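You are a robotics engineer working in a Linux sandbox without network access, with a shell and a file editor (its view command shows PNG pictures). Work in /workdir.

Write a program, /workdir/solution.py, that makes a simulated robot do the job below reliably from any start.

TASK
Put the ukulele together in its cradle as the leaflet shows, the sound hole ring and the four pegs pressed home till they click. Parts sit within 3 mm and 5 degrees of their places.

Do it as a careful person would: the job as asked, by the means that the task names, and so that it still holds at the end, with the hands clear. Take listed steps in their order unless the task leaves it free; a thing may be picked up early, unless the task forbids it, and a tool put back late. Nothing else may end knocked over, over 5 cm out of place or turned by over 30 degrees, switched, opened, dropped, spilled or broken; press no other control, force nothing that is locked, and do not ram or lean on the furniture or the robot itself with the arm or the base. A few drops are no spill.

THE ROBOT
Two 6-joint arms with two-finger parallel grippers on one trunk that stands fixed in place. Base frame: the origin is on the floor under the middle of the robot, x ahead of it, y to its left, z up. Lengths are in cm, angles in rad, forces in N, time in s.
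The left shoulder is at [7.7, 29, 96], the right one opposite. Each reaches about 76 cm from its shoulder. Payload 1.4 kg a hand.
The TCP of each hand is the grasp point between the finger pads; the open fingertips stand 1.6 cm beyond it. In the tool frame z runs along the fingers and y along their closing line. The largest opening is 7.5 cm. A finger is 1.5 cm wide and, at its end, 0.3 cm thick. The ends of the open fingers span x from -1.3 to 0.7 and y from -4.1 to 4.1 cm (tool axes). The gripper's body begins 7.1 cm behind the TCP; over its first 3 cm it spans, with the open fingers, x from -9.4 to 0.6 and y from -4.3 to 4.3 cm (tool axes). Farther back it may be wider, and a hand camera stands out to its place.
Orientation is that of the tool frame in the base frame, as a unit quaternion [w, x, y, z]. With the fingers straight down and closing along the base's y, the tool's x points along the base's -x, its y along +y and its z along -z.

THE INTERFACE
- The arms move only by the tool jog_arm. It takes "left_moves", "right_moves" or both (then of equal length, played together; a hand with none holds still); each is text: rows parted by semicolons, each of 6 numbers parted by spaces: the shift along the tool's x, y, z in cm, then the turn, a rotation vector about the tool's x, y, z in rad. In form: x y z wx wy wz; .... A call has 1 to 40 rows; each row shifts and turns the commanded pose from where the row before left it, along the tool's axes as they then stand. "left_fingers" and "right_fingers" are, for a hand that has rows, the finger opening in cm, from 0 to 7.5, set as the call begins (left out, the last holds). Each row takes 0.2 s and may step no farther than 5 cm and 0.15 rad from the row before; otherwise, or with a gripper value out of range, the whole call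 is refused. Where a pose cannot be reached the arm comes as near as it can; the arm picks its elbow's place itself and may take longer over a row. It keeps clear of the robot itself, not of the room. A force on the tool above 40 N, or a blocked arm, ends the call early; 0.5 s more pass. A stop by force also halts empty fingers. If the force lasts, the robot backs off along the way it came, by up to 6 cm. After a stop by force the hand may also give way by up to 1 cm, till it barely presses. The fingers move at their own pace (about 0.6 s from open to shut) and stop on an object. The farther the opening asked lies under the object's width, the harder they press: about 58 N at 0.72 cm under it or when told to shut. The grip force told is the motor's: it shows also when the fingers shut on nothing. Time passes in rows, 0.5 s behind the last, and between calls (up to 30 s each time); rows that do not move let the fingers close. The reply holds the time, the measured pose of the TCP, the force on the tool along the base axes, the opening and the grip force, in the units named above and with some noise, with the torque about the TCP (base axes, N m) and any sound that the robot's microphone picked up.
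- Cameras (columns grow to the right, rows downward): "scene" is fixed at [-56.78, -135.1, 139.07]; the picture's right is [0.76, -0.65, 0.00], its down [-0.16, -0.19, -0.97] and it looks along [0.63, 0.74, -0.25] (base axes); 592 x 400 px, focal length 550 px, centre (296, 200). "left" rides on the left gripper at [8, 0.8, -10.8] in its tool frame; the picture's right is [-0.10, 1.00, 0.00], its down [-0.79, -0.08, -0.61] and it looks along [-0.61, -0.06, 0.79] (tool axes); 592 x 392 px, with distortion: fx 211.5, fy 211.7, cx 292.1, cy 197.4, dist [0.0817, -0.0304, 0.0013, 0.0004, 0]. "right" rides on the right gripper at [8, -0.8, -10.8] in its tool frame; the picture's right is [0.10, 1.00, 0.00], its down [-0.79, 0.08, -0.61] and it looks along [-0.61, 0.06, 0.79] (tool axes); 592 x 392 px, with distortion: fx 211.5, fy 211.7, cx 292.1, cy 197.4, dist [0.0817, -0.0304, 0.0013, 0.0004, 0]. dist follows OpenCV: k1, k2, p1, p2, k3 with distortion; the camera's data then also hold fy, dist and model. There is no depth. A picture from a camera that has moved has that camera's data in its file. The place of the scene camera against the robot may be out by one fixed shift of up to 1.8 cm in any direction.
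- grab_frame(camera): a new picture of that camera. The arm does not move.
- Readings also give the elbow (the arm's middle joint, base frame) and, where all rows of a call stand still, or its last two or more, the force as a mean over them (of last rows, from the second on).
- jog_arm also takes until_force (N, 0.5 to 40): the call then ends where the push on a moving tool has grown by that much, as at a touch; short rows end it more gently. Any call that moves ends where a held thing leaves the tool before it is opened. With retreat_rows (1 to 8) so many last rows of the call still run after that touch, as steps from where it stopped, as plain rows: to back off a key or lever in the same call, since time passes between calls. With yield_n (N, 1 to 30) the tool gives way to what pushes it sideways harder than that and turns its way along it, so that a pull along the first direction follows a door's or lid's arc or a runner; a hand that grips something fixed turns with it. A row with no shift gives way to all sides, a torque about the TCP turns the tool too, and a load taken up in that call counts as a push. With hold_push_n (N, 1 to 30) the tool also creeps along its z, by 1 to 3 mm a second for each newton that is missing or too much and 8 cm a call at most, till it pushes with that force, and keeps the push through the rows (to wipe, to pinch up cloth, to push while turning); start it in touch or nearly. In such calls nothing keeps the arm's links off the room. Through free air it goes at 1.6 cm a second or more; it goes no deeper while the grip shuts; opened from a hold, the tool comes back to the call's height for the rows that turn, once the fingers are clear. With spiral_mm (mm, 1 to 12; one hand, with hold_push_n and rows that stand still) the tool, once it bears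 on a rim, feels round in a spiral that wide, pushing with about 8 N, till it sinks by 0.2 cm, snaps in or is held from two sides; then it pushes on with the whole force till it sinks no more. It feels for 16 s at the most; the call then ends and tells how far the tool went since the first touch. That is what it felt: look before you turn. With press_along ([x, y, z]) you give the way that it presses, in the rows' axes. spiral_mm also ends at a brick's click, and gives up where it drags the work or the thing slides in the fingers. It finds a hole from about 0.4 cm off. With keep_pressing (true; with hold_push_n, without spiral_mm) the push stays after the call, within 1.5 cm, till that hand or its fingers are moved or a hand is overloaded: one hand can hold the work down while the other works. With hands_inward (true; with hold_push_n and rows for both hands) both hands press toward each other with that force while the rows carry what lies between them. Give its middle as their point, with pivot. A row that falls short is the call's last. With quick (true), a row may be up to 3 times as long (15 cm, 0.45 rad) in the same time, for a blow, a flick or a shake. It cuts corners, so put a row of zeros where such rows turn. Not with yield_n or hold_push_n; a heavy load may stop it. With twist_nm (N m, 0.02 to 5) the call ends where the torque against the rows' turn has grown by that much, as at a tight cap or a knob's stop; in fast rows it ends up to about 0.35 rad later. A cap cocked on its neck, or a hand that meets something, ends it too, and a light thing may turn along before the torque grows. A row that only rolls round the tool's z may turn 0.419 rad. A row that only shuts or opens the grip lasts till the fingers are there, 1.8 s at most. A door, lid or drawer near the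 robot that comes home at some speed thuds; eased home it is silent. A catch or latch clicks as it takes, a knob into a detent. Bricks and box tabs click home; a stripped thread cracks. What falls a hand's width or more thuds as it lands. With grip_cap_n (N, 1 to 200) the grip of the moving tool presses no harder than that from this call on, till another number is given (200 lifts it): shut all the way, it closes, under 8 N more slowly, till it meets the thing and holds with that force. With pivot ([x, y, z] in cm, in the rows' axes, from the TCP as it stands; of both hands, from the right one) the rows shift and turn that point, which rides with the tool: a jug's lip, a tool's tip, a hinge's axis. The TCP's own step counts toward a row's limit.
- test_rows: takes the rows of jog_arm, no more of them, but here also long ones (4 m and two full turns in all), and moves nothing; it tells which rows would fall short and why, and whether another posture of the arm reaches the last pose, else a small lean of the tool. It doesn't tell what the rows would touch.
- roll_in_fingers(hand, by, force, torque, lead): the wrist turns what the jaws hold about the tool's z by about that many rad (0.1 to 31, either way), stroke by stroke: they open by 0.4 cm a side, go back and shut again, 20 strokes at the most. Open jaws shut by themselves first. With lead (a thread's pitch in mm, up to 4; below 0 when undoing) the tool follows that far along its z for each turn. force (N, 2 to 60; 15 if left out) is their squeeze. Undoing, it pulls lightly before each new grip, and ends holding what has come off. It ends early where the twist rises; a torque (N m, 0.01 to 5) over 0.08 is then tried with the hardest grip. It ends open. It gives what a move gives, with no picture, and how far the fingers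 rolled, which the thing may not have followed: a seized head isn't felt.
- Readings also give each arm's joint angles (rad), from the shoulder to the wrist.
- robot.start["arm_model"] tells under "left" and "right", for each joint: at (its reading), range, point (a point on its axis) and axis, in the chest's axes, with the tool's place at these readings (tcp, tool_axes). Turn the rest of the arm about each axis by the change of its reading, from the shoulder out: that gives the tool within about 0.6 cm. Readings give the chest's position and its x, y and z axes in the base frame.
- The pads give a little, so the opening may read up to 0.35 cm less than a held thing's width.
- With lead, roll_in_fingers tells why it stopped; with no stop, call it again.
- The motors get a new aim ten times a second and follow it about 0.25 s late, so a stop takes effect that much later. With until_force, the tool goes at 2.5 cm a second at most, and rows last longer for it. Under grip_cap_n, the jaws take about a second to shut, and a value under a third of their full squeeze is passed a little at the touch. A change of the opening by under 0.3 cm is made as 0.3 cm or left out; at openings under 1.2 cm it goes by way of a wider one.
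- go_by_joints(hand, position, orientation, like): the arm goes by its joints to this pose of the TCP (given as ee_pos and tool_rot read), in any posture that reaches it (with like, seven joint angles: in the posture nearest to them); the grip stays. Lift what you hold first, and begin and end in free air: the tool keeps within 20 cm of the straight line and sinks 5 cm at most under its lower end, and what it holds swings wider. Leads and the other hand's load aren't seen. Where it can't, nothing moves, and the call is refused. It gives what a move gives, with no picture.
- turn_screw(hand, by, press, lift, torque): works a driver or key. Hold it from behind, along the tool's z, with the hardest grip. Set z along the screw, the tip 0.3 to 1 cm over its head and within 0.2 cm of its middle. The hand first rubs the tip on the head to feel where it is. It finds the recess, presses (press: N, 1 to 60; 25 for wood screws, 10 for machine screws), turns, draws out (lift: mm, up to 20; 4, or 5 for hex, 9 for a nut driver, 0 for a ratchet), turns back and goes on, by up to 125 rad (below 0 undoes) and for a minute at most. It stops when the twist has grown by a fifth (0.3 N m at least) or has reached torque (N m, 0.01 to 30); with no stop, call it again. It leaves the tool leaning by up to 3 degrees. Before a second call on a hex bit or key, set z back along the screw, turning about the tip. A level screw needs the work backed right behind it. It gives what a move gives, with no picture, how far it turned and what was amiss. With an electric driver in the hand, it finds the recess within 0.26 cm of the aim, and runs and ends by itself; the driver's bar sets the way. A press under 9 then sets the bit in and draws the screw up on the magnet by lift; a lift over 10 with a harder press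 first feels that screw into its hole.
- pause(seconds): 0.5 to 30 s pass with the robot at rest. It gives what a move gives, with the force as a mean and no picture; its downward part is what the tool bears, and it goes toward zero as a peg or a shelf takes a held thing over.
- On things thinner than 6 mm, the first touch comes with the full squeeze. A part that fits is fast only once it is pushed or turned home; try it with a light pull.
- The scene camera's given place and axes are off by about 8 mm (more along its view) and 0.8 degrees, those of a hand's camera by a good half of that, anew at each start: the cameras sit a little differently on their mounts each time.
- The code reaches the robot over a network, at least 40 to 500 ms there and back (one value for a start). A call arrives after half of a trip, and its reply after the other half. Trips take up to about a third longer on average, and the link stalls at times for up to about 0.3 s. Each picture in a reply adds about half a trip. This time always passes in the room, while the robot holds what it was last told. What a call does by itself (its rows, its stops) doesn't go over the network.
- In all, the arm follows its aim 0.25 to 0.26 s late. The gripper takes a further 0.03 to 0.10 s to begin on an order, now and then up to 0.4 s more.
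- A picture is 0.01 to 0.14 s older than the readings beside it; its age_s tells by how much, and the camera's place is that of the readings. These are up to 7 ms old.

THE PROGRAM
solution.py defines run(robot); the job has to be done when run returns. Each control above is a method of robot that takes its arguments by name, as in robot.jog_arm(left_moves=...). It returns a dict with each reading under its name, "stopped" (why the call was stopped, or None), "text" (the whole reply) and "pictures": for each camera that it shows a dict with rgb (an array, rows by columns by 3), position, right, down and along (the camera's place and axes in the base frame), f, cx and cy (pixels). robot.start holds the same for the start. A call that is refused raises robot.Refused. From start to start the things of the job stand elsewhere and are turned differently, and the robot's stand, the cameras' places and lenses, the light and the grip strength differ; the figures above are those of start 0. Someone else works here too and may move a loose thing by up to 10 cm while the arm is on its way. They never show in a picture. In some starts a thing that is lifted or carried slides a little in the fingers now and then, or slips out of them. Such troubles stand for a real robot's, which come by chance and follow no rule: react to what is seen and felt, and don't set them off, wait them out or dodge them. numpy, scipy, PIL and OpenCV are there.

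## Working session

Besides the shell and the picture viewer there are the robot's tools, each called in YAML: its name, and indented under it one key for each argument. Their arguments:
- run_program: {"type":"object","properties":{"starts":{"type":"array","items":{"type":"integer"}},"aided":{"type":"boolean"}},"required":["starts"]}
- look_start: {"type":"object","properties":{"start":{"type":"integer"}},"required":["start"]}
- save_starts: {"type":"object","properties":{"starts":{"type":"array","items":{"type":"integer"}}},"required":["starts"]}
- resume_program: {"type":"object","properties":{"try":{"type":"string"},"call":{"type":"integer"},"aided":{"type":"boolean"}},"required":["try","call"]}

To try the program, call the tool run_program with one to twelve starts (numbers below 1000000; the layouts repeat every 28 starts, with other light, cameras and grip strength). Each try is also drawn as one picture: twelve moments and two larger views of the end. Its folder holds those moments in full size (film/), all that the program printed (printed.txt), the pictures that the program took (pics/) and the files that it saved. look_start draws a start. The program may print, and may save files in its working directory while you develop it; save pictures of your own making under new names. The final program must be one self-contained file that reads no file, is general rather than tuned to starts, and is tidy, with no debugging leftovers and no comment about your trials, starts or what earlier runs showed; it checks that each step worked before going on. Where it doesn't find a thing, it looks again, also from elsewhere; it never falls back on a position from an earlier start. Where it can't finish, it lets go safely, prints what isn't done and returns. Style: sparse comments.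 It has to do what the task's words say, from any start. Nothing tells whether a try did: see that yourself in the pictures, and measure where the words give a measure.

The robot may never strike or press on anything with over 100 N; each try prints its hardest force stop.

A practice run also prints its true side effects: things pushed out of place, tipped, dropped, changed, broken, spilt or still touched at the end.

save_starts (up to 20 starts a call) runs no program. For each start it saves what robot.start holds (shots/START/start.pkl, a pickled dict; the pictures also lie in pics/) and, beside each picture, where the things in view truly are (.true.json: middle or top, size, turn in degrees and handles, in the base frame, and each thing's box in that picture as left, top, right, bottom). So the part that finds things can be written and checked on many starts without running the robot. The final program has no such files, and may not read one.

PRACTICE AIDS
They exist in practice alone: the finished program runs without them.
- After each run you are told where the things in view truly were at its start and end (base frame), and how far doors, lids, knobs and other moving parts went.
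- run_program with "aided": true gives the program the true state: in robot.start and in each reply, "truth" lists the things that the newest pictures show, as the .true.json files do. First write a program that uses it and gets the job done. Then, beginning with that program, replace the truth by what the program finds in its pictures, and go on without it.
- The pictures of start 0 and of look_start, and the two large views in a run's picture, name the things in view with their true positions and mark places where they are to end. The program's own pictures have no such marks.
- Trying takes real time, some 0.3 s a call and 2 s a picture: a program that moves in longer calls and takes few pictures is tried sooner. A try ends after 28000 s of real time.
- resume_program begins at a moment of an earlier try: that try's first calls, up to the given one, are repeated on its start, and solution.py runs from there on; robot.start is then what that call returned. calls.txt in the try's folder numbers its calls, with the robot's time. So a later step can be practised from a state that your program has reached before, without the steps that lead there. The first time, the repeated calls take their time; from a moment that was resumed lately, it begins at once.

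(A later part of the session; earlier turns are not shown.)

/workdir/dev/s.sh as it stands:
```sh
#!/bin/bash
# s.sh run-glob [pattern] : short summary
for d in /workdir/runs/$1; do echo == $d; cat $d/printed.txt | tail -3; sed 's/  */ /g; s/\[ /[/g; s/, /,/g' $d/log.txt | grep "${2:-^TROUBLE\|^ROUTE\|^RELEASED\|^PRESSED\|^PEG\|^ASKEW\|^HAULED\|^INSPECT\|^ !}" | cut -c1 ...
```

```bash
cd /workdir/dev; ./s.sh '043_start*' 'TROUBLE\|ROUTE\|RELEASED\|PEG\|SQUEEZE\|squeeze0\|wobble\|insert\|CHECKPOINT\|^ !' 190
```

```text
== /workdir/runs/043_start12
CHECKPOINT 1 done 0 call 13 pics 5 t 57
CHECKPOINT 2 done 0 call 76 pics 9 t 136
ROUTE bridge 2.72 right lean/tilt [-15.00 0.00] [-0.31 0.00 1.78] [-5.37 -20.04 0.51] [-13.00 -3.98 0.00]
CHECKPOINT 3 done 0 call 115 pics 14 t 165
ROUTE neck 1.44 left lean/tilt [-45.00 0.00] [0.00 -1.35 0.28] [-16.39 -32.29 2.34] True
TROUBLE fill a pose is out of reach of the left arm
ROUTE neck 2.41 right lean/tilt [15.00 0.00] [0.00 -4.22 0.40] [-9.20 -27.89 1.33] True
insert neck 0 True -0.11 [-0.13 0.12 -0.00] T[48.0,-25.0,78.7] y-97.0 t0 T[48.0,-25.0,78.7] y-97.0 t0
RELEASED neck True T[48.0,-25.0,78.7] y-97.0 t0 T[48.0,-25.0,78.7] y-97.0 t0
CHECKPOINT 4 done 1 call 249 pics 27 t 278
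ROUTE peg 0.21 right lean/tilt [0.00 0.00] [-6.43 0.00 1.20] [-6.66 -47.93 1.57] True
insert peg 0 0 3.29 [-0.00 -0.01 -0.06] [-3.29 0.11 0.02 2.14] T[43.0,-31.3,79.6] y-97.0 t89 T[48.5,-25.0,78.7] y-95.0 t0
wobble 1.50 2.94 [-0.00 0.00 -0.07] T[43.4,-31.4,79.6] y-96.0 t89 T[48.5,-25.0,78.7] y-95.0 t0
RELEASED peg False T[43.2,-31.4,79.2] y-97.0 t97 T[48.5,-25.0,78.7] y-95.0 t0
SQUEEZE inf left (1,np.float64(-45.0),0) 7.32
TROUBLE fill the peg cannot be pressed home
SQUEEZE inf left (1,np.float64(-45.0),0) 7.28
TROUBLE fill the peg cannot be pressed home
ROUTE peg 0.00 right lean/tilt [0.00 0.00] [-6.43 0.00 1.20] [-4.01 -33.41 4.21] True
insert peg 0 0 5.07 [0.00 -0.14 -0.47] [-5.06 0.09 -0.36 4.01] T[41.6,-31.2,78.8] y-98.0 t87 T[48.5,-25.1,78.7] y-95.0 t0
insert peg 0 0.18 5.30 [-0.00 -0.01 -0.41] [-5.30 -0.01 -0.28 1.96] T[41.3,-31.3,78.9] y-95.0 t87 T[48.5,-25.1,78.7] y-95.0 t0
insert peg 0 -0.18 4.85 [-0.00 0.02 -0.33] [-4.85 0.03 -0.24 1.46] T[41.8,-31.3,79.0] y-95.0 t88 T[48.5,-25.1,78.7] y-95.0 t0
insert peg 0.20 0.05 4.72 [-0.00 0.11 -0.11] [-4.72 0.10 -0.01 1.65] T[41.9,-31.2,79.3] y-95.0 t89 T[48.5,-25.1,78.7] y-95.0 t0
insert peg -0.20 0.05 4.54 [0.00 -0.02 0.12] [-4.54 -0.01 0.16 0.65] T[42.0,-31.4,79.5] y-95.0 t91 T[48.5,-25.1,78.7] y-95.0 t0
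insert peg 0.15 0.32 5.02 [-0.01 0.17 0.03] [-5.02 0.17 0.11 1.25] T[41.6,-31.1,79.5] y-95.0 t90 T[48.5,-25.1,78.7] y-95.0 t0
insert peg -0.15 0.32 4.76 [0.00 -0.09 0.25] [-4.76 -0.10 0.33 1.28] T[41.8,-31.4,79.7] y-95.0 t90 T[48.5,-25.1,78.7] y-95.0 t0
insert peg 0.20 -0.25 4.99 [-0.01 0.36 -0.23] [-4.99 0.39 -0.17 1.13] T[41.6,-30.9,79.2] y-95.0 t90 T[48.5,-25.1,78.7] y-95.0 t0
insert peg -0.20 -0.25 4.87 [0.01 -0.27 -0.52] [-4.87 -0.26 -0.45 1.06] T[41.7,-31.6,78.9] y-95.0 t90 T[48.5,-25.1,78.7] y-95.0 t0
TROUBLE fill the peg does not go in
ROUTE peg 0.76 right lean/tilt [-37.50 0.00] [-6.87 0.00 1.26] [-15.06 -25.12 1.06] True
TROUBLE fill the peg is not where it was
== /workdir/runs/043_start21
CHECKPOINT 1 done 0 call 15 pics 6 t 67
CHECKPOINT 2 done 0 call 81 pics 10 t 145
CHECKPOINT 3 done 0 call 86 pics 12 t 153
ROUTE neck 0.25 left lean/tilt [-22.50 0.00] [0.00 -1.51 0.42] [-16.46 -32.03 2.28] True
insert neck 0 False 4.95 [1.45 -0.46 -0.00] T[50.3,-9.9,83.7] y-96.0 t0 T[50.3,-9.9,83.7] y-96.0 t0
insert neck 1 True -0.12 [0.09 -0.35 -0.00] T[49.3,-9.6,78.7] y-95.0 t0 T[49.3,-9.6,78.7] y-95.0 t0
RELEASED neck True T[49.3,-9.6,78.7] y-94.0 t0 T[49.3,-9.6,78.7] y-94.0 t0
CHECKPOINT 4 done 1 call 197 pics 19 t 253
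ROUTE peg 0.00 right lean/tilt [0.00 0.00] [-6.43 0.00 1.20] [-6.71 -47.91 1.60] True
insert peg 0 0 3.02 [0.00 -0.03 -0.00] [-3.02 0.08 0.01 1.75] T[45.0,-16.2,79.5] y-95.0 t91 T[49.8,-9.7,78.7] y-93.0 t0
RELEASED peg False T[45.0,-16.2,79.3] y-95.0 t95 T[49.8,-9.7,78.7] y-93.0 t0
SQUEEZE inf left (1,np.float64(-45.0),0) 7.15
TROUBLE fill the peg cannot be pressed home
SQUEEZE 2.50 right (-1,np.float64(0.0),0.3) 7.12
SQUEEZE at [-3.01 0.12 -0.15 5.18] T[45.0,-16.2,79.3] y-95.0 t95 T[49.8,-9.7,78.7] y-93.0 t0
 squeeze0 [-0.07 -0.03 -0.01 0.10 -0.30 -0.04] T[44.9,-16.2,79.3] y-95.0 t95 T[49.8,-9.7,78.6] y-93.0 t0
PEG False T[44.8,-16.1,79.4] y-95.0 t94 T[49.7,-9.6,78.7] y-93.0 t0
RELEASED peg False T[44.7,-16.1,79.2] y-96.0 t96 T[49.7,-9.6,78.7] y-93.0 t0
ROUTE peg 0.00 right lean/tilt [0.00 0.00] [-6.43 0.00 1.20] [-4.01 -33.24 4.18] True
wobble 1.50 2.90 [-0.00 0.03 -0.21] T[44.9,-16.3,79.7] y-94.0 t87 T[49.8,-9.7,78.6] y-93.0 t0
RELEASED peg False T[44.9,-16.3,79.3] y-92.0 t96 T[49.8,-9.7,78.7] y-93.0 t0
SQUEEZE 2.50 right (-1,np.float64(0.0),0.3) 7.11
SQUEEZE at [-3.08 0.04 -0.14 6.71] T[44.9,-16.3,79.3] y-92.0 t96 T[49.8,-9.7,78.7] y-93.0 t0
 squeeze0 [-0.02 0.01 -0.15 -0.24 0.01 0.06] T[44.7,-16.2,79.2] y-92.0 t97 T[49.8,-9.7,78.7] y-93.0 t0
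PEG False T[44.7,-16.2,79.5] y-93.0 t96 T[49.7,-9.7,78.9] y-93.0 t1
RELEASED peg False T[44.6,-16.2,79.3] y-94.0 t96 T[49.6,-9.7,78.7] y-94.0 t0
SQUEEZE 1.30 right (-1,np.float64(0.0),0.3) 7.00
SQUEEZE at [-3.01 0.12 -0.18 5.14] T[44.6,-16.2,79.3] y-94.0 t96 T[49.6,-9.7,78.7] y-94.0 t0
 squeeze0 [0.03 -0.05 0.04 0.48 -0.07 0.37] T[44.5,-16.1,79.3] y-94.0 t96 T[49.6,-9.7,78.7] y-94.0 t0
PEG False T[44.4,-16.1,79.3] y-95.0 t96 T[49.4,-9.7,78.7] y-94.0 t1
RELEASED peg False T[44.4,-16.1,79.3] y-95.0 t96 T[49.4,-9.7,78.7] y-94.0 t1
ROUTE peg 0.00 right lean/tilt [0.00 0.00] [-6.43 0.00 1.20] [-4.35 -33.19 4.20] True
RELEASED peg False T[44.4,-16.2,79.2] y-92.0 t96 T[49.4,-9.7,78.7] y-94.0 t1
SQUEEZE 2.20 right (-1,np.float64(0.0),0) 7.10
SQUEEZE at [-3.05 0.05 -0.21 6.30] T[44.4,-16.2,79.2] y-92.0 t96 T[49.4,-9.7,78.7] y-94.0 t1
 squeeze0 [0.10 -0.19 -0.30 0.35 0.22 -0.11] T[44.3,-16.1,79.2] y-93.0 t97 T[49.5,-9.7,78.7] y-94.0 t1
 ! heard: snap
PEG True T[46.9,-16.3,79.4] y-95.0 t91 T[49.1,-9.7,78.6] y-95.0 t1
RELEASED peg True T[46.9,-16.3,79.5] y-95.0 t91 T[49.2,-9.7,78.7] y-95.0 t1
CHECKPOINT 5 done 2 call 416 pics 46 t 459
ROUTE peg 0.00 right lean/tilt [0.00 0.00] [-6.43 0.00 1.20] [-2.39 -47.97 1.65] True
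insert peg 0 0 2.86 [-0.00 0.02 -0.06] [-2.86 0.09 -0.10 1.30] T[47.5,-16.4,79.5] y-94.0 t90 T[49.5,-9.7,78.7] y-93.0 t0
RELEASED peg False T[47.5,-16.4,79.5] y-94.0 t90 T[49.5,-9.7,78.7] y-93.0 t0
SQUEEZE 2.50 right (-1,np.float64(0.0),0.3) 7.14
SQUEEZE at [-2.96 0.08 -0.25 5.37] T[47.5,-16.4,79.5] y-94.0 t90 T[49.5,-9.7,78.7] y-93.0 t0
 squeeze0 [0.11 -0.28 -0.13 0.58 0.18 0.69] T[47.5,-16.4,79.5] y-93.0 t90 T[49.6,-9.7,78.7] y-93.0 t0
 ! heard: snap
PEG True T[47.4,-16.4,79.5] y-94.0 t91 T[49.5,-9.7,78.7] y-94.0 t1
RELEASED peg True T[47.4,-16.4,79.5] y-94.0 t91 T[49.5,-9.7,78.7] y-94.0 t1
CHECKPOINT 6 done 3 call 489 pics 55 t 522
ROUTE peg 0.07 right lean/tilt [-15.00 0.00] [-5.99 0.00 1.30] [1.75 -47.94 1.67] True
insert peg 0 0 3.04 [-0.00 -0.02 -0.09] [-3.03 -0.11 -0.05 2.17] T[46.8,-16.3,79.6] y-96.0 t90 T[49.1,-9.7,78.7] y-96.0 t0
RELEASED peg False T[46.8,-16.3,79.6] y-96.0 t90 T[49.1,-9.7,78.7] y-96.0 t0
SQUEEZE 2.46 right (1,np.float64(-22.5),0) 7.04
SQUEEZE at [-3.00 -0.05 -0.26 7.85] T[46.8,-16.3,79.6] y-96.0 t90 T[49.1,-9.7,78.7] y-96.0 t0
 squeeze0 [-0.01 0.12 0.14 -0.37 0.02 0.09] T[46.8,-16.3,79.6] y-96.0 t90 T[49.1,-9.7,78.7] y-96.0 t0
PEG False T[46.9,-16.3,79.6] y-95.0 t90 T[49.2,-9.7,78.7] y-95.0 t0
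RELEASED peg False T[47.0,-16.4,79.6] y-95.0 t90 T[49.2,-9.7,78.7] y-95.0 t0
SQUEEZE 2.31 right (-1,np.float64(15.0),0) 6.95
SQUEEZE at [-2.97 -0.10 -0.15 6.75] T[47.0,-16.4,79.6] y-95.0 t90 T[49.2,-9.7,78.7] y-95.0 t0
 squeeze0 [-0.04 -0.07 0.06 0.10 0.11 0.03] T[47.0,-16.4,79.6] y-95.0 t90 T[49.2,-9.7,78.7] y-95.0 t0
PEG False T[47.3,-16.4,79.6] y-94.0 t90 T[49.4,-9.7,78.7] y-94.0 t0
RELEASED peg False T[47.3,-16.4,79.6] y-94.0 t90 T[49.5,-9.7,78.7] y-94.0 t0
ROUTE peg 0.08 right lean/tilt [-15.00 0.00] [-5.99 0.00 1.30] [4.62 -35.31 4.23] True
RELEASED peg False T[47.4,-16.4,79.5] y-94.0 t90 T[49.5,-9.7,78.7] y-94.0 t0
SQUEEZE 1.28 right (1,np.float64(-22.5),0) 6.94
SQUEEZE at [-2.91 0.07 -0.18 19.05] T[47.4,-16.4,79.5] y-94.0 t90 T[49.5,-9.7,78.7] y-94.0 t0
 squeeze0 [0.37 0.23 0.44 -0.77 -0.02 0.23] T[47.4,-16.4,79.6] y-94.0 t90 T[49.5,-9.7,78.7] y-94.0 t0
PEG False T[47.0,-16.4,79.5] y-95.0 t89 T[49.2,-9.7,78.6] y-95.0 t1
RELEASED peg False T[47.0,-16.4,79.6] y-95.0 t90 T[49.2,-9.7,78.7] y-95.0 t0
SQUEEZE 1.11 right (-1,np.float64(7.5),0) 6.93
SQUEEZE at [-2.95 -0.01 -0.15 5.62] T[47.0,-16.4,79.6] y-95.0 t90 T[49.2,-9.7,78.7] y-95.0 t0
 squeeze0 [0.10 -0.10 0.11 0.33 0.25 -0.17] T[47.0,-16.3,79.6] y-95.0 t89 T[49.2,-9.7,78.7] y-95.0 t1
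PEG False T[47.0,-16.4,79.5] y-95.0 t89 T[49.2,-9.7,78.6] y-95.0 t1
RELEASED peg False T[46.8,-16.3,79.6] y-95.0 t90 T[49.1,-9.7,78.7] y-95.0 t0
TROUBLE fill the peg is not home
ROUTE peg 0.07 right lean/tilt [-15.00 0.00] [-5.99 0.00 1.30] [4.14 -35.41 4.26] True
RELEASED peg False T[46.9,-16.3,79.6] y-95.0 t90 T[49.2,-9.7,78.7] y-95.0 t0
SQUEEZE 2.30 right (-1,np.float64(7.5),0) 7.03
SQUEEZE at [-3.05 -0.04 -0.14 6.17] T[46.9,-16.3,79.6] y-95.0 t90 T[49.2,-9.7,78.7] y-95.0 t0
 squeeze0 [-0.08 -0.16 0.27 0.23 -0.38 -0.17] T[46.9,-16.3,79.6] y-95.0 t90 T[49.2,-9.7,78.7] y-95.0 t0
PEG False T[47.1,-16.4,79.6] y-95.0 t90 T[49.3,-9.7,78.7] y-95.0 t0
RELEASED peg False T[47.0,-16.4,79.6] y-95.0 t90 T[49.3,-9.7,78.7] y-95.0 t0
SQUEEZE 1.12 right (-1,np.float64(15.0),0) 6.94
SQUEEZE at [-2.94 0.06 -0.16 5.96] T[47.0,-16.4,79.6] y-95.0 t90 T[49.3,-9.7,78.7] y-95.0 t0
 squeeze0 [0.13 -0.04 0.08 0.39 0.08 0.49] T[47.1,-16.4,79.6] y-95.0 t90 T[49.3,-9.7,78.7] y-95.0 t0
PEG False T[47.3,-16.4,79.5] y-94.0 t89 T[49.4,-9.7,78.6] y-94.0 t1
RELEASED peg False T[47.3,-16.4,79.6] y-94.0 t90 T[49.4,-9.7,78.7] y-94.0 t0
ROUTE peg 0.07 right lean/tilt [-15.00 0.00] [-5.99 0.00 1.30] [4.64 -35.31 4.22] True
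TROUBLE fill the peg was missed
ROUTE peg 0.07 right lean/tilt [-15.00 0.00] [-5.99 0.00 1.30] [5.77 -47.94 1.69] True
insert peg 0 0 5.20 [-0.02 -0.34 -0.98] [-5.20 0.26 -0.80 3.16] T[46.4,-15.8,79.6] y-96.0 t89 T[48.7,-9.2,78.7] y-96.0 t1
insert peg 0 0.18 5.36 [-0.01 -0.40 0.14] [-5.36 0.35 0.14 0.88] T[52.8,-18.1,80.0] y-73.0 t84 T[48.7,-9.2,78.7] y-96.0 t1
insert peg 0 -0.18 4.59 [-0.00 -0.14 0.18] [-4.59 0.12 0.29 1.86] T[54.0,-18.9,79.7] y84.0 t88 T[48.7,-9.2,78.7] y-96.0 t0
insert peg 0.20 0.05 4.57 [0.01 0.43 0.20] [-4.57 -0.43 0.24 0.71] T[54.0,-18.3,79.7] y84.0 t89 T[48.7,-9.2,78.7] y-96.0 t0
insert peg -0.20 0.05 4.58 [-0.01 -0.28 0.04] [-4.58 0.29 0.11 1.14] T[46.4,-15.9,79.6] y-96.0 t90 T[48.7,-9.2,78.7] y-96.0 t0
insert peg 0.15 0.32 2.88 [0.00 0.01 0.12] [-2.88 0.01 0.17 1.00] T[52.3,-18.6,79.7] y83.0 t89 T[48.7,-9.3,78.7] y-96.0 t0
RELEASED peg False T[46.4,-15.9,79.6] y-96.0 t90 T[48.7,-9.3,78.7] y-96.0 t0
SQUEEZE 2.26 right (-1,np.float64(7.5),0) 6.97
SQUEEZE at [-3.04 -0.05 -0.17 6.04] T[46.4,-15.9,79.6] y-96.0 t90 T[48.7,-9.3,78.7] y-96.0 t0
 squeeze0 [0.03 -0.06 0.01 0.21 0.04 0.06] T[46.4,-15.9,79.6] y-96.0 t90 T[48.7,-9.3,78.7] y-96.0 t0
PEG False T[46.5,-15.9,79.6] y-96.0 t90 T[48.8,-9.3,78.7] y-96.0 t0
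RELEASED peg False T[46.5,-15.9,79.6] y-96.0 t90 T[48.8,-9.3,78.7] y-96.0 t0
SQUEEZE 2.27 right (-1,np.float64(7.5),0) 7.03
SQUEEZE at [-3.05 0.05 -0.27 6.49] T[46.5,-15.9,79.6] y-96.0 t90 T[48.8,-9.3,78.7] y-96.0 t0
 squeeze0 [0.01 0.05 0.19 0.05 -0.06 -0.20] T[46.5,-15.9,79.6] y-96.0 t90 T[48.8,-9.3,78.7] y-96.0 t0
PEG False T[46.6,-16.0,79.5] y-96.0 t89 T[48.9,-9.3,78.6] y-95.0 t1
RELEASED peg False T[46.5,-16.0,79.6] y-95.0 t90 T[48.8,-9.4,78.7] y-95.0 t0
ROUTE peg 0.07 right lean/tilt [-15.00 0.00] [-5.99 0.00 1.30] [3.85 -35.25 4.22] True
RELEASED peg False T[46.6,-16.0,79.6] y-95.0 t90 T[48.8,-9.4,78.7] y-95.0 t0
SQUEEZE 1.05 right (-1,np.float64(7.5),0) 6.95
SQUEEZE at [-2.98 -0.13 -0.09 6.37] T[46.6,-16.0,79.6] y-95.0 t90 T[48.8,-9.4,78.7] y-95.0 t0
 squeeze0 [-0.11 -0.25 0.26 0.05 -0.05 -0.32] T[46.5,-16.0,79.6] y-96.0 t89 T[48.8,-9.4,78.7] y-95.0 t1
PEG False T[46.6,-16.1,79.5] y-96.0 t89 T[48.9,-9.5,78.6] y-95.0 t1
RELEASED peg False T[46.4,-16.1,79.6] y-96.0 t90 T[48.7,-9.5,78.7] y-96.0 t0
SQUEEZE 1.23 right (-1,np.float64(0.0),0) 6.96
SQUEEZE at [-2.96 -0.07 -0.11 6.91] T[46.4,-16.1,79.6] y-96.0 t90 T[48.7,-9.5,78.7] y-96.0 t0
 squeeze0 [-0.01 0.00 0.03 0.59 -0.03 -0.32] T[46.4,-16.1,79.6] y-96.0 t90 T[48.7,-9.5,78.7] y-96.0 t0
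PEG False T[46.5,-16.1,79.5] y-96.0 t90 T[48.8,-9.5,78.6] y-96.0 t0
RELEASED peg False T[46.5,-16.1,79.6] y-96.0 t90 T[48.8,-9.5,78.7] y-96.0 t0
TROUBLE fill the peg is not home
ROUTE peg 0.07 right lean/tilt [-15.00 0.00] [-5.99 0.00 1.30] [3.94 -35.27 4.32] True
RELEASED peg False T[46.5,-16.1,79.6] y-96.0 t90 T[48.8,-9.5,78.7] y-96.0 t0
SQUEEZE 2.45 right (1,np.float64(-22.5),0) 7.04
SQUEEZE at [-3.01 -0.04 -0.32 10.64] T[46.5,-16.1,79.6] y-96.0 t90 T[48.8,-9.5,78.7] y-96.0 t0
 squeeze0 [0.24 0.31 0.10 -0.58 0.28 0.44] T[46.4,-16.1,79.6] y-96.0 t90 T[48.8,-9.5,78.7] y-96.0 t0
PEG False T[46.4,-16.2,79.6] y-96.0 t90 T[48.8,-9.5,78.7] y-96.0 t0
RELEASED peg False T[46.5,-16.2,79.6] y-96.0 t90 T[48.8,-9.5,78.7] y-96.0 t0
SQUEEZE 1.06 right (-1,np.float64(7.5),0) 6.92
SQUEEZE at [-2.94 0.07 -0.14 5.72] T[46.5,-16.2,79.6] y-96.0 t90 T[48.8,-9.5,78.7] y-96.0 t0
 squeeze0 [-0.04 -0.17 0.17 0.44 0.01 0.31] T[46.4,-16.2,79.6] y-96.0 t90 T[48.8,-9.5,78.7] y-96.0 t0
PEG False T[46.7,-16.3,79.6] y-95.0 t90 T[49.0,-9.6,78.7] y-95.0 t0
RELEASED peg False T[46.7,-16.3,79.6] y-95.0 t90 T[49.0,-9.6,78.7] y-95.0 t0
ROUTE peg 0.07 right lean/tilt [-15.00 0.00] [-5.99 0.00 1.30] [3.99 -35.37 4.29] True
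RELEASED peg False T[46.8,-16.3,79.6] y-95.0 t90 T[49.0,-9.6,78.7] y-95.0 t0
SQUEEZE 2.27 right (-1,np.float64(7.5),0) 6.94
SQUEEZE at [-2.98 -0.02 -0.10 5.48] T[46.8,-16.3,79.6] y-95.0 t90 T[49.0,-9.6,78.7] y-95.0 t0
 squeeze0 [0.06 -0.10 -0.05 0.04 0.21 -0.21] T[46.8,-16.3,79.6] y-95.0 t90 T[49.0,-9.6,78.7] y-95.0 t0
PEG False T[51.5,-19.0,79.6] y84.0 t88 T[48.9,-9.7,78.6] y-96.0 t1
RELEASED peg False T[46.5,-16.3,79.6] y-96.0 t90 T[48.9,-9.7,78.7] y-96.0 t0
SQUEEZE 0.35 right (-1,np.float64(7.5),0) 6.08
SQUEEZE at [-2.03 -0.01 -0.05 2.91] T[46.5,-16.3,79.6] y-96.0 t90 T[48.9,-9.7,78.7] y-96.0 t0
 squeeze0 [-0.04 -0.03 0.09 0.09 0.02 -0.18] T[46.5,-16.3,79.4] y-96.0 t90 T[48.9,-9.7,78.6] y-96.0 t1
 ! heard: snap
PEG True T[46.7,-16.3,79.5] y-96.0 t90 T[48.9,-9.7,78.7] y-95.0 t1
RELEASED peg True T[49.8,-18.7,79.6] y85.0 t89 T[49.0,-9.7,78.7] y-95.0 t0
CHECKPOINT 7 done 4 call 1254 pics 152 t 1256
TROUBLE fill the peg was not found
```

```bash
cd /workdir/dev; ./s.sh '043_start21' 'PEG\|SQUEEZE \| squeeze\|^ !' 150 | sed 's/np.float64//' | head -120
```

```text
== /workdir/runs/043_start21
SQUEEZE inf left (1,(-45.0),0) 7.15
SQUEEZE 2.50 right (-1,(0.0),0.3) 7.12
SQUEEZE at [-3.01 0.12 -0.15 5.18] T[45.0,-16.2,79.3] y-95.0 t95 T[49.8,-9.7,78.7] y-93.0 t0
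 squeeze0 [-0.07 -0.03 -0.01 0.10 -0.30 -0.04] T[44.9,-16.2,79.3] y-95.0 t95 T[49.8,-9.7,78.6] y-93.0 t0
 squeeze 7.20 1 [-0.05 -0.24 -0.07 -0.99 -0.20 -0.30] T[44.9,-16.2,79.4] y-95.0 t94 T[49.8,-9.7,78.7] y-93.0 t0
 squeeze 7.20 2 [-0.06 -0.04 -0.09 -1.24 -0.60 -0.01] T[44.7,-16.1,79.4] y-95.0 t94 T[49.6,-9.6,78.7] y-94.0 t0
 squeeze 7.20 3 [-0.06 -0.20 -0.07 -1.12 -0.35 -0.03] T[44.8,-16.1,79.4] y-95.0 t94 T[49.7,-9.7,78.7] y-93.0 t0
 squeeze 7.20 4 [-0.08 -0.19 -0.04 -1.06 -0.69 -0.04] T[44.8,-16.1,79.4] y-95.0 t94 T[49.7,-9.6,78.7] y-93.0 t0
PEG False T[44.8,-16.1,79.4] y-95.0 t94 T[49.7,-9.6,78.7] y-93.0 t0
SQUEEZE 2.50 right (-1,(0.0),0.3) 7.11
SQUEEZE at [-3.08 0.04 -0.14 6.71] T[44.9,-16.3,79.3] y-92.0 t96 T[49.8,-9.7,78.7] y-93.0 t0
 squeeze0 [-0.02 0.01 -0.15 -0.24 0.01 0.06] T[44.7,-16.2,79.2] y-92.0 t97 T[49.8,-9.7,78.7] y-93.0 t0
 squeeze 7.20 1 [-0.04 -0.12 -0.22 -1.47 -0.19 0.13] T[44.7,-16.2,79.4] y-93.0 t96 T[49.7,-9.7,78.7] y-93.0 t0
 squeeze 7.20 2 [0.02 -0.02 -0.24 -1.48 -0.10 0.52] T[44.6,-16.1,79.4] y-93.0 t96 T[49.7,-9.7,78.8] y-94.0 t0
 squeeze 7.20 3 [-0.02 -0.08 -0.39 -1.43 -0.22 0.36] T[44.7,-16.2,79.5] y-93.0 t96 T[49.7,-9.7,78.9] y-93.0 t1
 squeeze 7.20 4 [-0.04 -0.10 -0.40 -1.49 -0.42 0.61] T[44.7,-16.2,79.5] y-93.0 t96 T[49.7,-9.7,78.9] y-93.0 t1
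PEG False T[44.7,-16.2,79.5] y-93.0 t96 T[49.7,-9.7,78.9] y-93.0 t1
SQUEEZE 1.30 right (-1,(0.0),0.3) 7.00
SQUEEZE at [-3.01 0.12 -0.18 5.14] T[44.6,-16.2,79.3] y-94.0 t96 T[49.6,-9.7,78.7] y-94.0 t0
 squeeze0 [0.03 -0.05 0.04 0.48 -0.07 0.37] T[44.5,-16.1,79.3] y-94.0 t96 T[49.6,-9.7,78.7] y-94.0 t0
 squeeze 7.20 1 [0.04 -0.18 0.04 -0.44 -0.12 0.33] T[44.5,-16.1,79.3] y-94.0 t96 T[49.6,-9.7,78.7] y-94.0 t0
 squeeze 7.20 2 [-0.01 -0.19 0.02 -0.85 -0.31 0.34] T[44.4,-16.1,79.3] y-95.0 t95 T[49.5,-9.6,78.7] y-94.0 t0
 squeeze 7.20 3 [-0.00 -0.09 0.03 -0.89 -0.44 0.40] T[44.4,-16.1,79.3] y-95.0 t96 T[49.4,-9.6,78.7] y-94.0 t0
 squeeze 7.20 4 [0.12 -0.13 0.06 -0.54 -0.07 0.76] T[44.4,-16.1,79.3] y-95.0 t96 T[49.4,-9.7,78.7] y-94.0 t1
PEG False T[44.4,-16.1,79.3] y-95.0 t96 T[49.4,-9.7,78.7] y-94.0 t1
SQUEEZE 2.20 right (-1,(0.0),0) 7.10
SQUEEZE at [-3.05 0.05 -0.21 6.30] T[44.4,-16.2,79.2] y-92.0 t96 T[49.4,-9.7,78.7] y-94.0 t1
 squeeze0 [0.10 -0.19 -0.30 0.35 0.22 -0.11] T[44.3,-16.1,79.2] y-93.0 t97 T[49.5,-9.7,78.7] y-94.0 t1
 squeeze 6.70 0 [0.13 0.08 -0.21 -0.31 -0.34 -0.12] T[44.6,-16.1,79.2] y-93.0 t94 T[49.3,-9.6,78.6] y-94.0 t2
 squeeze 6.30 0 [0.16 0.18 -0.30 -0.61 -0.07 -0.19] T[44.8,-16.1,79.3] y-94.0 t93 T[49.2,-9.7,78.6] y-95.0 t1
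 squeeze 5.96 0 [0.18 0.26 -0.27 -0.62 0.07 -0.09] T[45.1,-16.2,79.3] y-94.0 t92 T[49.2,-9.7,78.6] y-95.0 t1
 squeeze 5.59 0 [0.17 0.23 -0.32 -0.73 0.01 -0.02] T[45.5,-16.2,79.4] y-94.0 t92 T[49.1,-9.7,78.6] y-95.0 t1
 squeeze 5.19 0 [0.18 0.24 -0.30 -0.74 0.14 0.04] T[45.8,-16.2,79.3] y-95.0 t92 T[49.1,-9.7,78.6] y-95.0 t1
 squeeze 4.79 0 [0.19 0.25 -0.31 -0.71 0.30 0.05] T[46.2,-16.3,79.4] y-95.0 t92 T[49.1,-9.7,78.6] y-95.0 t1
 squeeze 4.41 0 [0.19 0.21 -0.29 -0.73 0.10 0.10] T[46.7,-16.3,79.4] y-95.0 t92 T[49.1,-9.7,78.6] y-95.0 t1
 ! heard: snap
 squeeze 4.12 0 [0.18 0.19 -0.33 -0.71 0.09 0.14] T[46.9,-16.3,79.4] y-95.0 t91 T[49.1,-9.7,78.6] y-95.0 t1
PEG True T[46.9,-16.3,79.4] y-95.0 t91 T[49.1,-9.7,78.6] y-95.0 t1
SQUEEZE 2.50 right (-1,(0.0),0.3) 7.14
SQUEEZE at [-2.96 0.08 -0.25 5.37] T[47.5,-16.4,79.5] y-94.0 t90 T[49.5,-9.7,78.7] y-93.0 t0
 squeeze0 [0.11 -0.28 -0.13 0.58 0.18 0.69] T[47.5,-16.4,79.5] y-93.0 t90 T[49.6,-9.7,78.7] y-93.0 t0
 squeeze 6.55 0 [0.11 -0.05 -0.16 0.01 0.04 0.31] T[47.4,-16.4,79.5] y-94.0 t91 T[49.5,-9.7,78.7] y-94.0 t1
 squeeze 6.13 0 [0.08 0.02 -0.15 0.13 0.08 0.32] T[47.3,-16.4,79.5] y-94.0 t91 T[49.5,-9.7,78.7] y-94.0 t1
 squeeze 5.71 0 [0.10 -0.02 -0.13 -0.07 -0.01 0.36] T[47.4,-16.4,79.5] y-94.0 t91 T[49.5,-9.7,78.6] y-94.0 t1
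 squeeze 5.31 0 [0.12 -0.09 -0.17 0.01 0.03 0.35] T[47.4,-16.4,79.5] y-94.0 t91 T[49.5,-9.7,78.7] y-94.0 t1
 squeeze 4.89 0 [0.13 -0.03 -0.18 -0.07 0.15 0.38] T[47.4,-16.4,79.5] y-94.0 t91 T[49.5,-9.7,78.7] y-94.0 t1
 squeeze 4.49 0 [0.14 -0.11 -0.19 -0.01 0.12 0.26] T[47.4,-16.4,79.5] y-94.0 t91 T[49.5,-9.7,78.7] y-94.0 t1
 ! heard: snap
 squeeze 4.16 0 [0.15 -0.11 -0.19 -0.05 0.24 0.27] T[47.4,-16.4,79.5] y-94.0 t91 T[49.5,-9.7,78.7] y-94.0 t1
PEG True T[47.4,-16.4,79.5] y-94.0 t91 T[49.5,-9.7,78.7] y-94.0 t1
SQUEEZE 2.46 right (1,(-22.5),0) 7.04
SQUEEZE at [-3.00 -0.05 -0.26 7.85] T[46.8,-16.3,79.6] y-96.0 t90 T[49.1,-9.7,78.7] y-96.0 t0
 squeeze0 [-0.01 0.12 0.14 -0.37 0.02 0.09] T[46.8,-16.3,79.6] y-96.0 t90 T[49.1,-9.7,78.7] y-96.0 t0
 squeeze 7.20 1 [-0.06 0.24 0.07 0.62 -0.04 -0.34] T[46.8,-16.3,79.5] y-96.0 t90 T[49.1,-9.7,78.6] y-96.0 t0
 squeeze 7.20 2 [-0.04 0.22 -0.03 0.85 0.12 -0.42] T[46.6,-20.5,79.7] y-95.0 t90 T[49.2,-9.7,78.7] y-95.0 t0
 squeeze 7.20 3 [0.04 0.38 0.09 0.83 0.04 -0.60] T[46.8,-16.3,79.6] y-95.0 t90 T[49.1,-9.7,78.7] y-95.0 t0
 squeeze 7.20 4 [-0.03 0.20 -0.01 0.84 0.12 -0.53] T[46.9,-16.3,79.6] y-95.0 t90 T[49.2,-9.7,78.7] y-95.0 t0
PEG False T[46.9,-16.3,79.6] y-95.0 t90 T[49.2,-9.7,78.7] y-95.0 t0
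SQUEEZE 2.31 right (-1,(15.0),0) 6.95
SQUEEZE at [-2.97 -0.10 -0.15 6.75] T[47.0,-16.4,79.6] y-95.0 t90 T[49.2,-9.7,78.7] y-95.0 t0
 squeeze0 [-0.04 -0.07 0.06 0.10 0.11 0.03] T[47.0,-16.4,79.6] y-95.0 t90 T[49.2,-9.7,78.7] y-95.0 t0
 squeeze 7.20 1 [-0.03 -0.19 -0.03 -0.98 0.11 -0.27] T[47.1,-16.4,79.6] y-95.0 t90 T[49.3,-9.7,78.7] y-95.0 t0
 squeeze 7.20 2 [-0.04 0.00 -0.11 -1.25 -0.08 -0.16] T[47.3,-16.4,79.6] y-94.0 t90 T[49.5,-9.7,78.7] y-94.0 t0
 squeeze 7.20 3 [-0.04 -0.12 -0.06 -1.18 0.01 -0.26] T[47.3,-16.4,79.6] y-94.0 t89 T[49.4,-9.7,78.7] y-94.0 t1
 squeeze 7.20 4 [0.04 -0.10 -0.08 -1.31 -0.10 -0.18] T[47.3,-16.4,79.6] y-94.0 t90 T[49.4,-9.7,78.7] y-94.0 t0
PEG False T[47.3,-16.4,79.6] y-94.0 t90 T[49.4,-9.7,78.7] y-94.0 t0
SQUEEZE 1.28 right (1,(-22.5),0) 6.94
SQUEEZE at [-2.91 0.07 -0.18 19.05] T[47.4,-16.4,79.5] y-94.0 t90 T[49.5,-9.7,78.7] y-94.0 t0
 squeeze0 [0.37 0.23 0.44 -0.77 -0.02 0.23] T[47.4,-16.4,79.6] y-94.0 t90 T[49.5,-9.7,78.7] y-94.0 t0
 squeeze 7.20 1 [0.37 0.43 0.51 0.13 -0.06 0.01] T[47.3,-16.4,79.5] y-94.0 t89 T[49.4,-9.7,78.6] y-94.0 t1
 squeeze 7.20 2 [0.40 0.62 0.54 0.04 -0.16 -0.25] T[47.2,-16.4,79.5] y-95.0 t89 T[49.3,-9.7,78.6] y-94.0 t1
 squeeze 7.20 3 [0.45 0.67 0.51 -0.22 0.04 -0.25] T[47.1,-16.4,79.5] y-95.0 t89 T[49.3,-9.7,78.6] y-95.0 t1
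 squeeze 7.20 4 [0.45 0.68 0.51 -0.07 0.00 -0.31] T[47.0,-16.4,79.5] y-95.0 t89 T[49.2,-9.7,78.6] y-95.0 t1
PEG False T[47.0,-16.4,79.5] y-95.0 t89 T[49.2,-9.7,78.6] y-95.0 t1
SQUEEZE 1.11 right (-1,(7.5),0) 6.93
SQUEEZE at [-2.95 -0.01 -0.15 5.62] T[47.0,-16.4,79.6] y-95.0 t90 T[49.2,-9.7,78.7] y-95.0 t0
 squeeze0 [0.10 -0.10 0.11 0.33 0.25 -0.17] T[47.0,-16.3,79.6] y-95.0 t89 T[49.2,-9.7,78.7] y-95.0 t1
 squeeze 7.20 1 [0.11 -0.27 0.10 -0.79 0.32 -0.46] T[46.9,-16.3,79.5] y-95.0 t89 T[49.1,-9.7,78.6] y-95.0 t1
 squeeze 7.20 2 [0.09 -0.26 0.08 -1.04 0.28 -0.14] T[47.0,-16.4,79.5] y-95.0 t89 T[49.2,-9.7,78.6] y-95.0 t1
 squeeze 7.20 3 [0.08 -0.17 0.05 -1.22 0.22 -0.00] T[47.1,-16.4,79.5] y-95.0 t89 T[49.3,-9.7,78.6] y-95.0 t1
 squeeze 7.20 4 [0.09 -0.29 0.10 -0.80 0.27 -0.06] T[47.0,-16.4,79.5] y-95.0 t89 T[49.2,-9.7,78.6] y-95.0 t1
PEG False T[47.0,-16.4,79.5] y-95.0 t89 T[49.2,-9.7,78.6] y-95.0 t1
SQUEEZE 2.30 right (-1,(7.5),0) 7.03
SQUEEZE at [-3.05 -0.04 -0.14 6.17] T[46.9,-16.3,79.6] y-95.0 t90 T[49.2,-9.7,78.7] y-95.0 t0
 squeeze0 [-0.08 -0.16 0.27 0.23 -0.38 -0.17] T[46.9,-16.3,79.6] y-95.0 t90 T[49.2,-9.7,78.7] y-95.0 t0
 squeeze 7.20 1 [-0.15 -0.39 0.20 -0.85 -0.51 -0.21] T[46.9,-16.3,79.6] y-95.0 t90 T[49.1,-9.7,78.7] y-95.0 t0
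 squeeze 7.20 2 [-0.16 -0.26 0.16 -0.95 -0.62 -0.11] T[47.1,-16.4,79.6] y-95.0 t90 T[49.3,-9.7,78.7] y-95.0 t0
 squeeze 7.20 3 [-0.12 -0.22 0.15 -1.00 -0.51 -0.23] T[47.1,-16.4,79.6] y-95.0 t90 T[49.3,-9.7,78.7] y-95.0 t0
 squeeze 7.20 4 [-0.12 -0.26 0.14 -1.28 -0.45 -0.17] T[47.1,-16.4,79.6] y-95.0 t90 T[49.3,-9.7,78.7] y-95.0 t0
PEG False T[47.1,-16.4,79.6] y-95.0 t90 T[49.3,-9.7,78.7] y-95.0 t0
SQUEEZE 1.12 right (-1,(15.0),0) 6.94
SQUEEZE at [-2.94 0.06 -0.16 5.96] T[47.0,-16.4,79.6] y-95.0 t90 T[49.3,-9.7,78.7] y-95.0 t0
 squeeze0 [0.13 -0.04 0.08 0.39 0.08 0.49] T[47.1,-16.4,79.6] y-95.0 t90 T[49.3,-9.7,78.7] y-95.0 t0
 squeeze 7.20 1 [0.19 -0.12 0.08 -0.46 0.10 0.21] T[47.1,-16.4,79.6] y-95.0 t89 T[49.3,-9.7,78.7] y-95.0 t1
 squeeze 7.20 2 [0.16 -0.11 0.07 -0.82 0.02 -0.01] T[47.2,-16.4,79.5] y-95.0 t89 T[49.3,-9.7,78.6] y-94.0 t1
 squeeze 7.20 3 [0.17 0.00 -0.00 -1.17 -0.04 0.01] T[47.4,-16.4,79.5] y-94.0 t89 T[49.5,-9.7,78.6] y-94.0 t1
 squeeze 7.20 4 [0.20 -0.03 -0.01 -0.90 0.03 -0.08] T[47.3,-16.4,79.5] y-94.0 t89 T[49.4,-9.7,78.6] y-94.0 t1
PEG False T[47.3,-16.4,79.5] y-94.0 t89 T[49.4,-9.7,78.6] y-94.0 t1
SQUEEZE 2.26 right (-1,(7.5),0) 6.97
SQUEEZE at [-3.04 -0.05 -0.17 6.04] T[46.4,-15.9,79.6] y-96.0 t90 T[48.7,-9.3,78.7] y-96.0 t0
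 squeeze0 [0.03 -0.06 0.01 0.21 0.04 0.06] T[46.4,-15.9,79.6] y-96.0 t90 T[48.7,-9.3,78.7] y-96.0 t0
 squeeze 7.20 1 [0.02 -0.15 -0.09 -0.91 0.03 0.01] T[46.4,-15.9,79.6] y-96.0 t90 T[48.8,-9.3,78.7] y-96.0 t0
 squeeze 7.20 2 [-0.01 -0.15 -0.05 -1.03 -0.00 0.11] T[46.5,-15.9,79.5] y-96.0 t89 T[48.8,-9.2,78.6] y-96.0 t1
 squeeze 7.20 3 [0.01 -0.13 -0.09 -1.13 0.03 -0.02] T[46.5,-15.9,79.6] y-96.0 t90 T[48.8,-9.3,78.7] y-96.0 t0
 squeeze 7.20 4 [0.03 -0.12 -0.13 -1.19 0.10 -0.03] T[46.5,-15.9,79.6] y-96.0 t90 T[48.8,-9.3,78.7] y-96.0 t0
PEG False T[46.5,-15.9,79.6] y-96.0 t90 T[48.8,-9.3,78.7] y-96.0 t0
SQUEEZE 2.27 right (-1,(7.5),0) 7.03
SQUEEZE at [-3.05 0.05 -0.27 6.49] T[46.5,-15.9,79.6] y-96.0 t90 T[48.8,-9.3,78.7] y-96.0 t0
 squeeze0 [0.01 0.05 0.19 0.05 -0.06 -0.20] T[46.5,-15.9,79.6] y-96.0 t90 T[48.8,-9.3,78.7] y-96.0 t0
 squeeze 7.20 1 [-0.00 -0.09 0.22 -0.67 -0.01 -0.19] T[46.6,-15.9,79.5] y-96.0 t89 T[48.9,-9.3,78.6] y-96.0 t1
 squeeze 7.20 2 [-0.01 -0.12 0.18 -0.87 0.02 -0.17] T[46.7,-16.0,79.5] y-96.0 t89 T[48.9,-9.3,78.6] y-95.0 t1
 squeeze 7.20 3 [-0.05 -0.18 0.19 -0.61 -0.13 0.11] T[46.6,-16.0,79.5] y-96.0 t89 T[48.8,-9.3,78.6] y-96.0 t1
 squeeze 7.20 4 [-0.05 -0.18 0.19 -0.61 -0.13 -0.01] T[46.6,-16.0,79.5] y-96.0 t89 T[48.9,-9.3,78.6] y-95.0 t1
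PEG False T[46.6,-16.0,79.5] y-96.0 t89 T[48.9,-9.3,78.6] y-95.0 t1
SQUEEZE 1.05 right (-1,(7.5),0) 6.95
SQUEEZE at [-2.98 -0.13 -0.09 6.37] T[46.6,-16.0,79.6] y-95.0 t90 T[48.8,-9.4,78.7] y-95.0 t0
 squeeze0 [-0.11 -0.25 0.26 0.05 -0.05 -0.32] T[46.5,-16.0,79.6] y-96.0 t89 T[48.8,-9.4,78.7] y-95.0 t1
 squeeze 7.20 1 [-0.12 -0.44 0.30 -0.59 -0.07 -0.46] T[46.5,-16.0,79.6] y-96.0 t89 T[48.8,-9.4,78.7] y-96.0 t1
 squeeze 7.20 2 [-0.14 -0.33 0.34 -0.81 -0.14 -0.04] T[46.6,-16.1,79.5] y-96.0 t89 T[48.9,-9.4,78.6] y-95.0 t1
```

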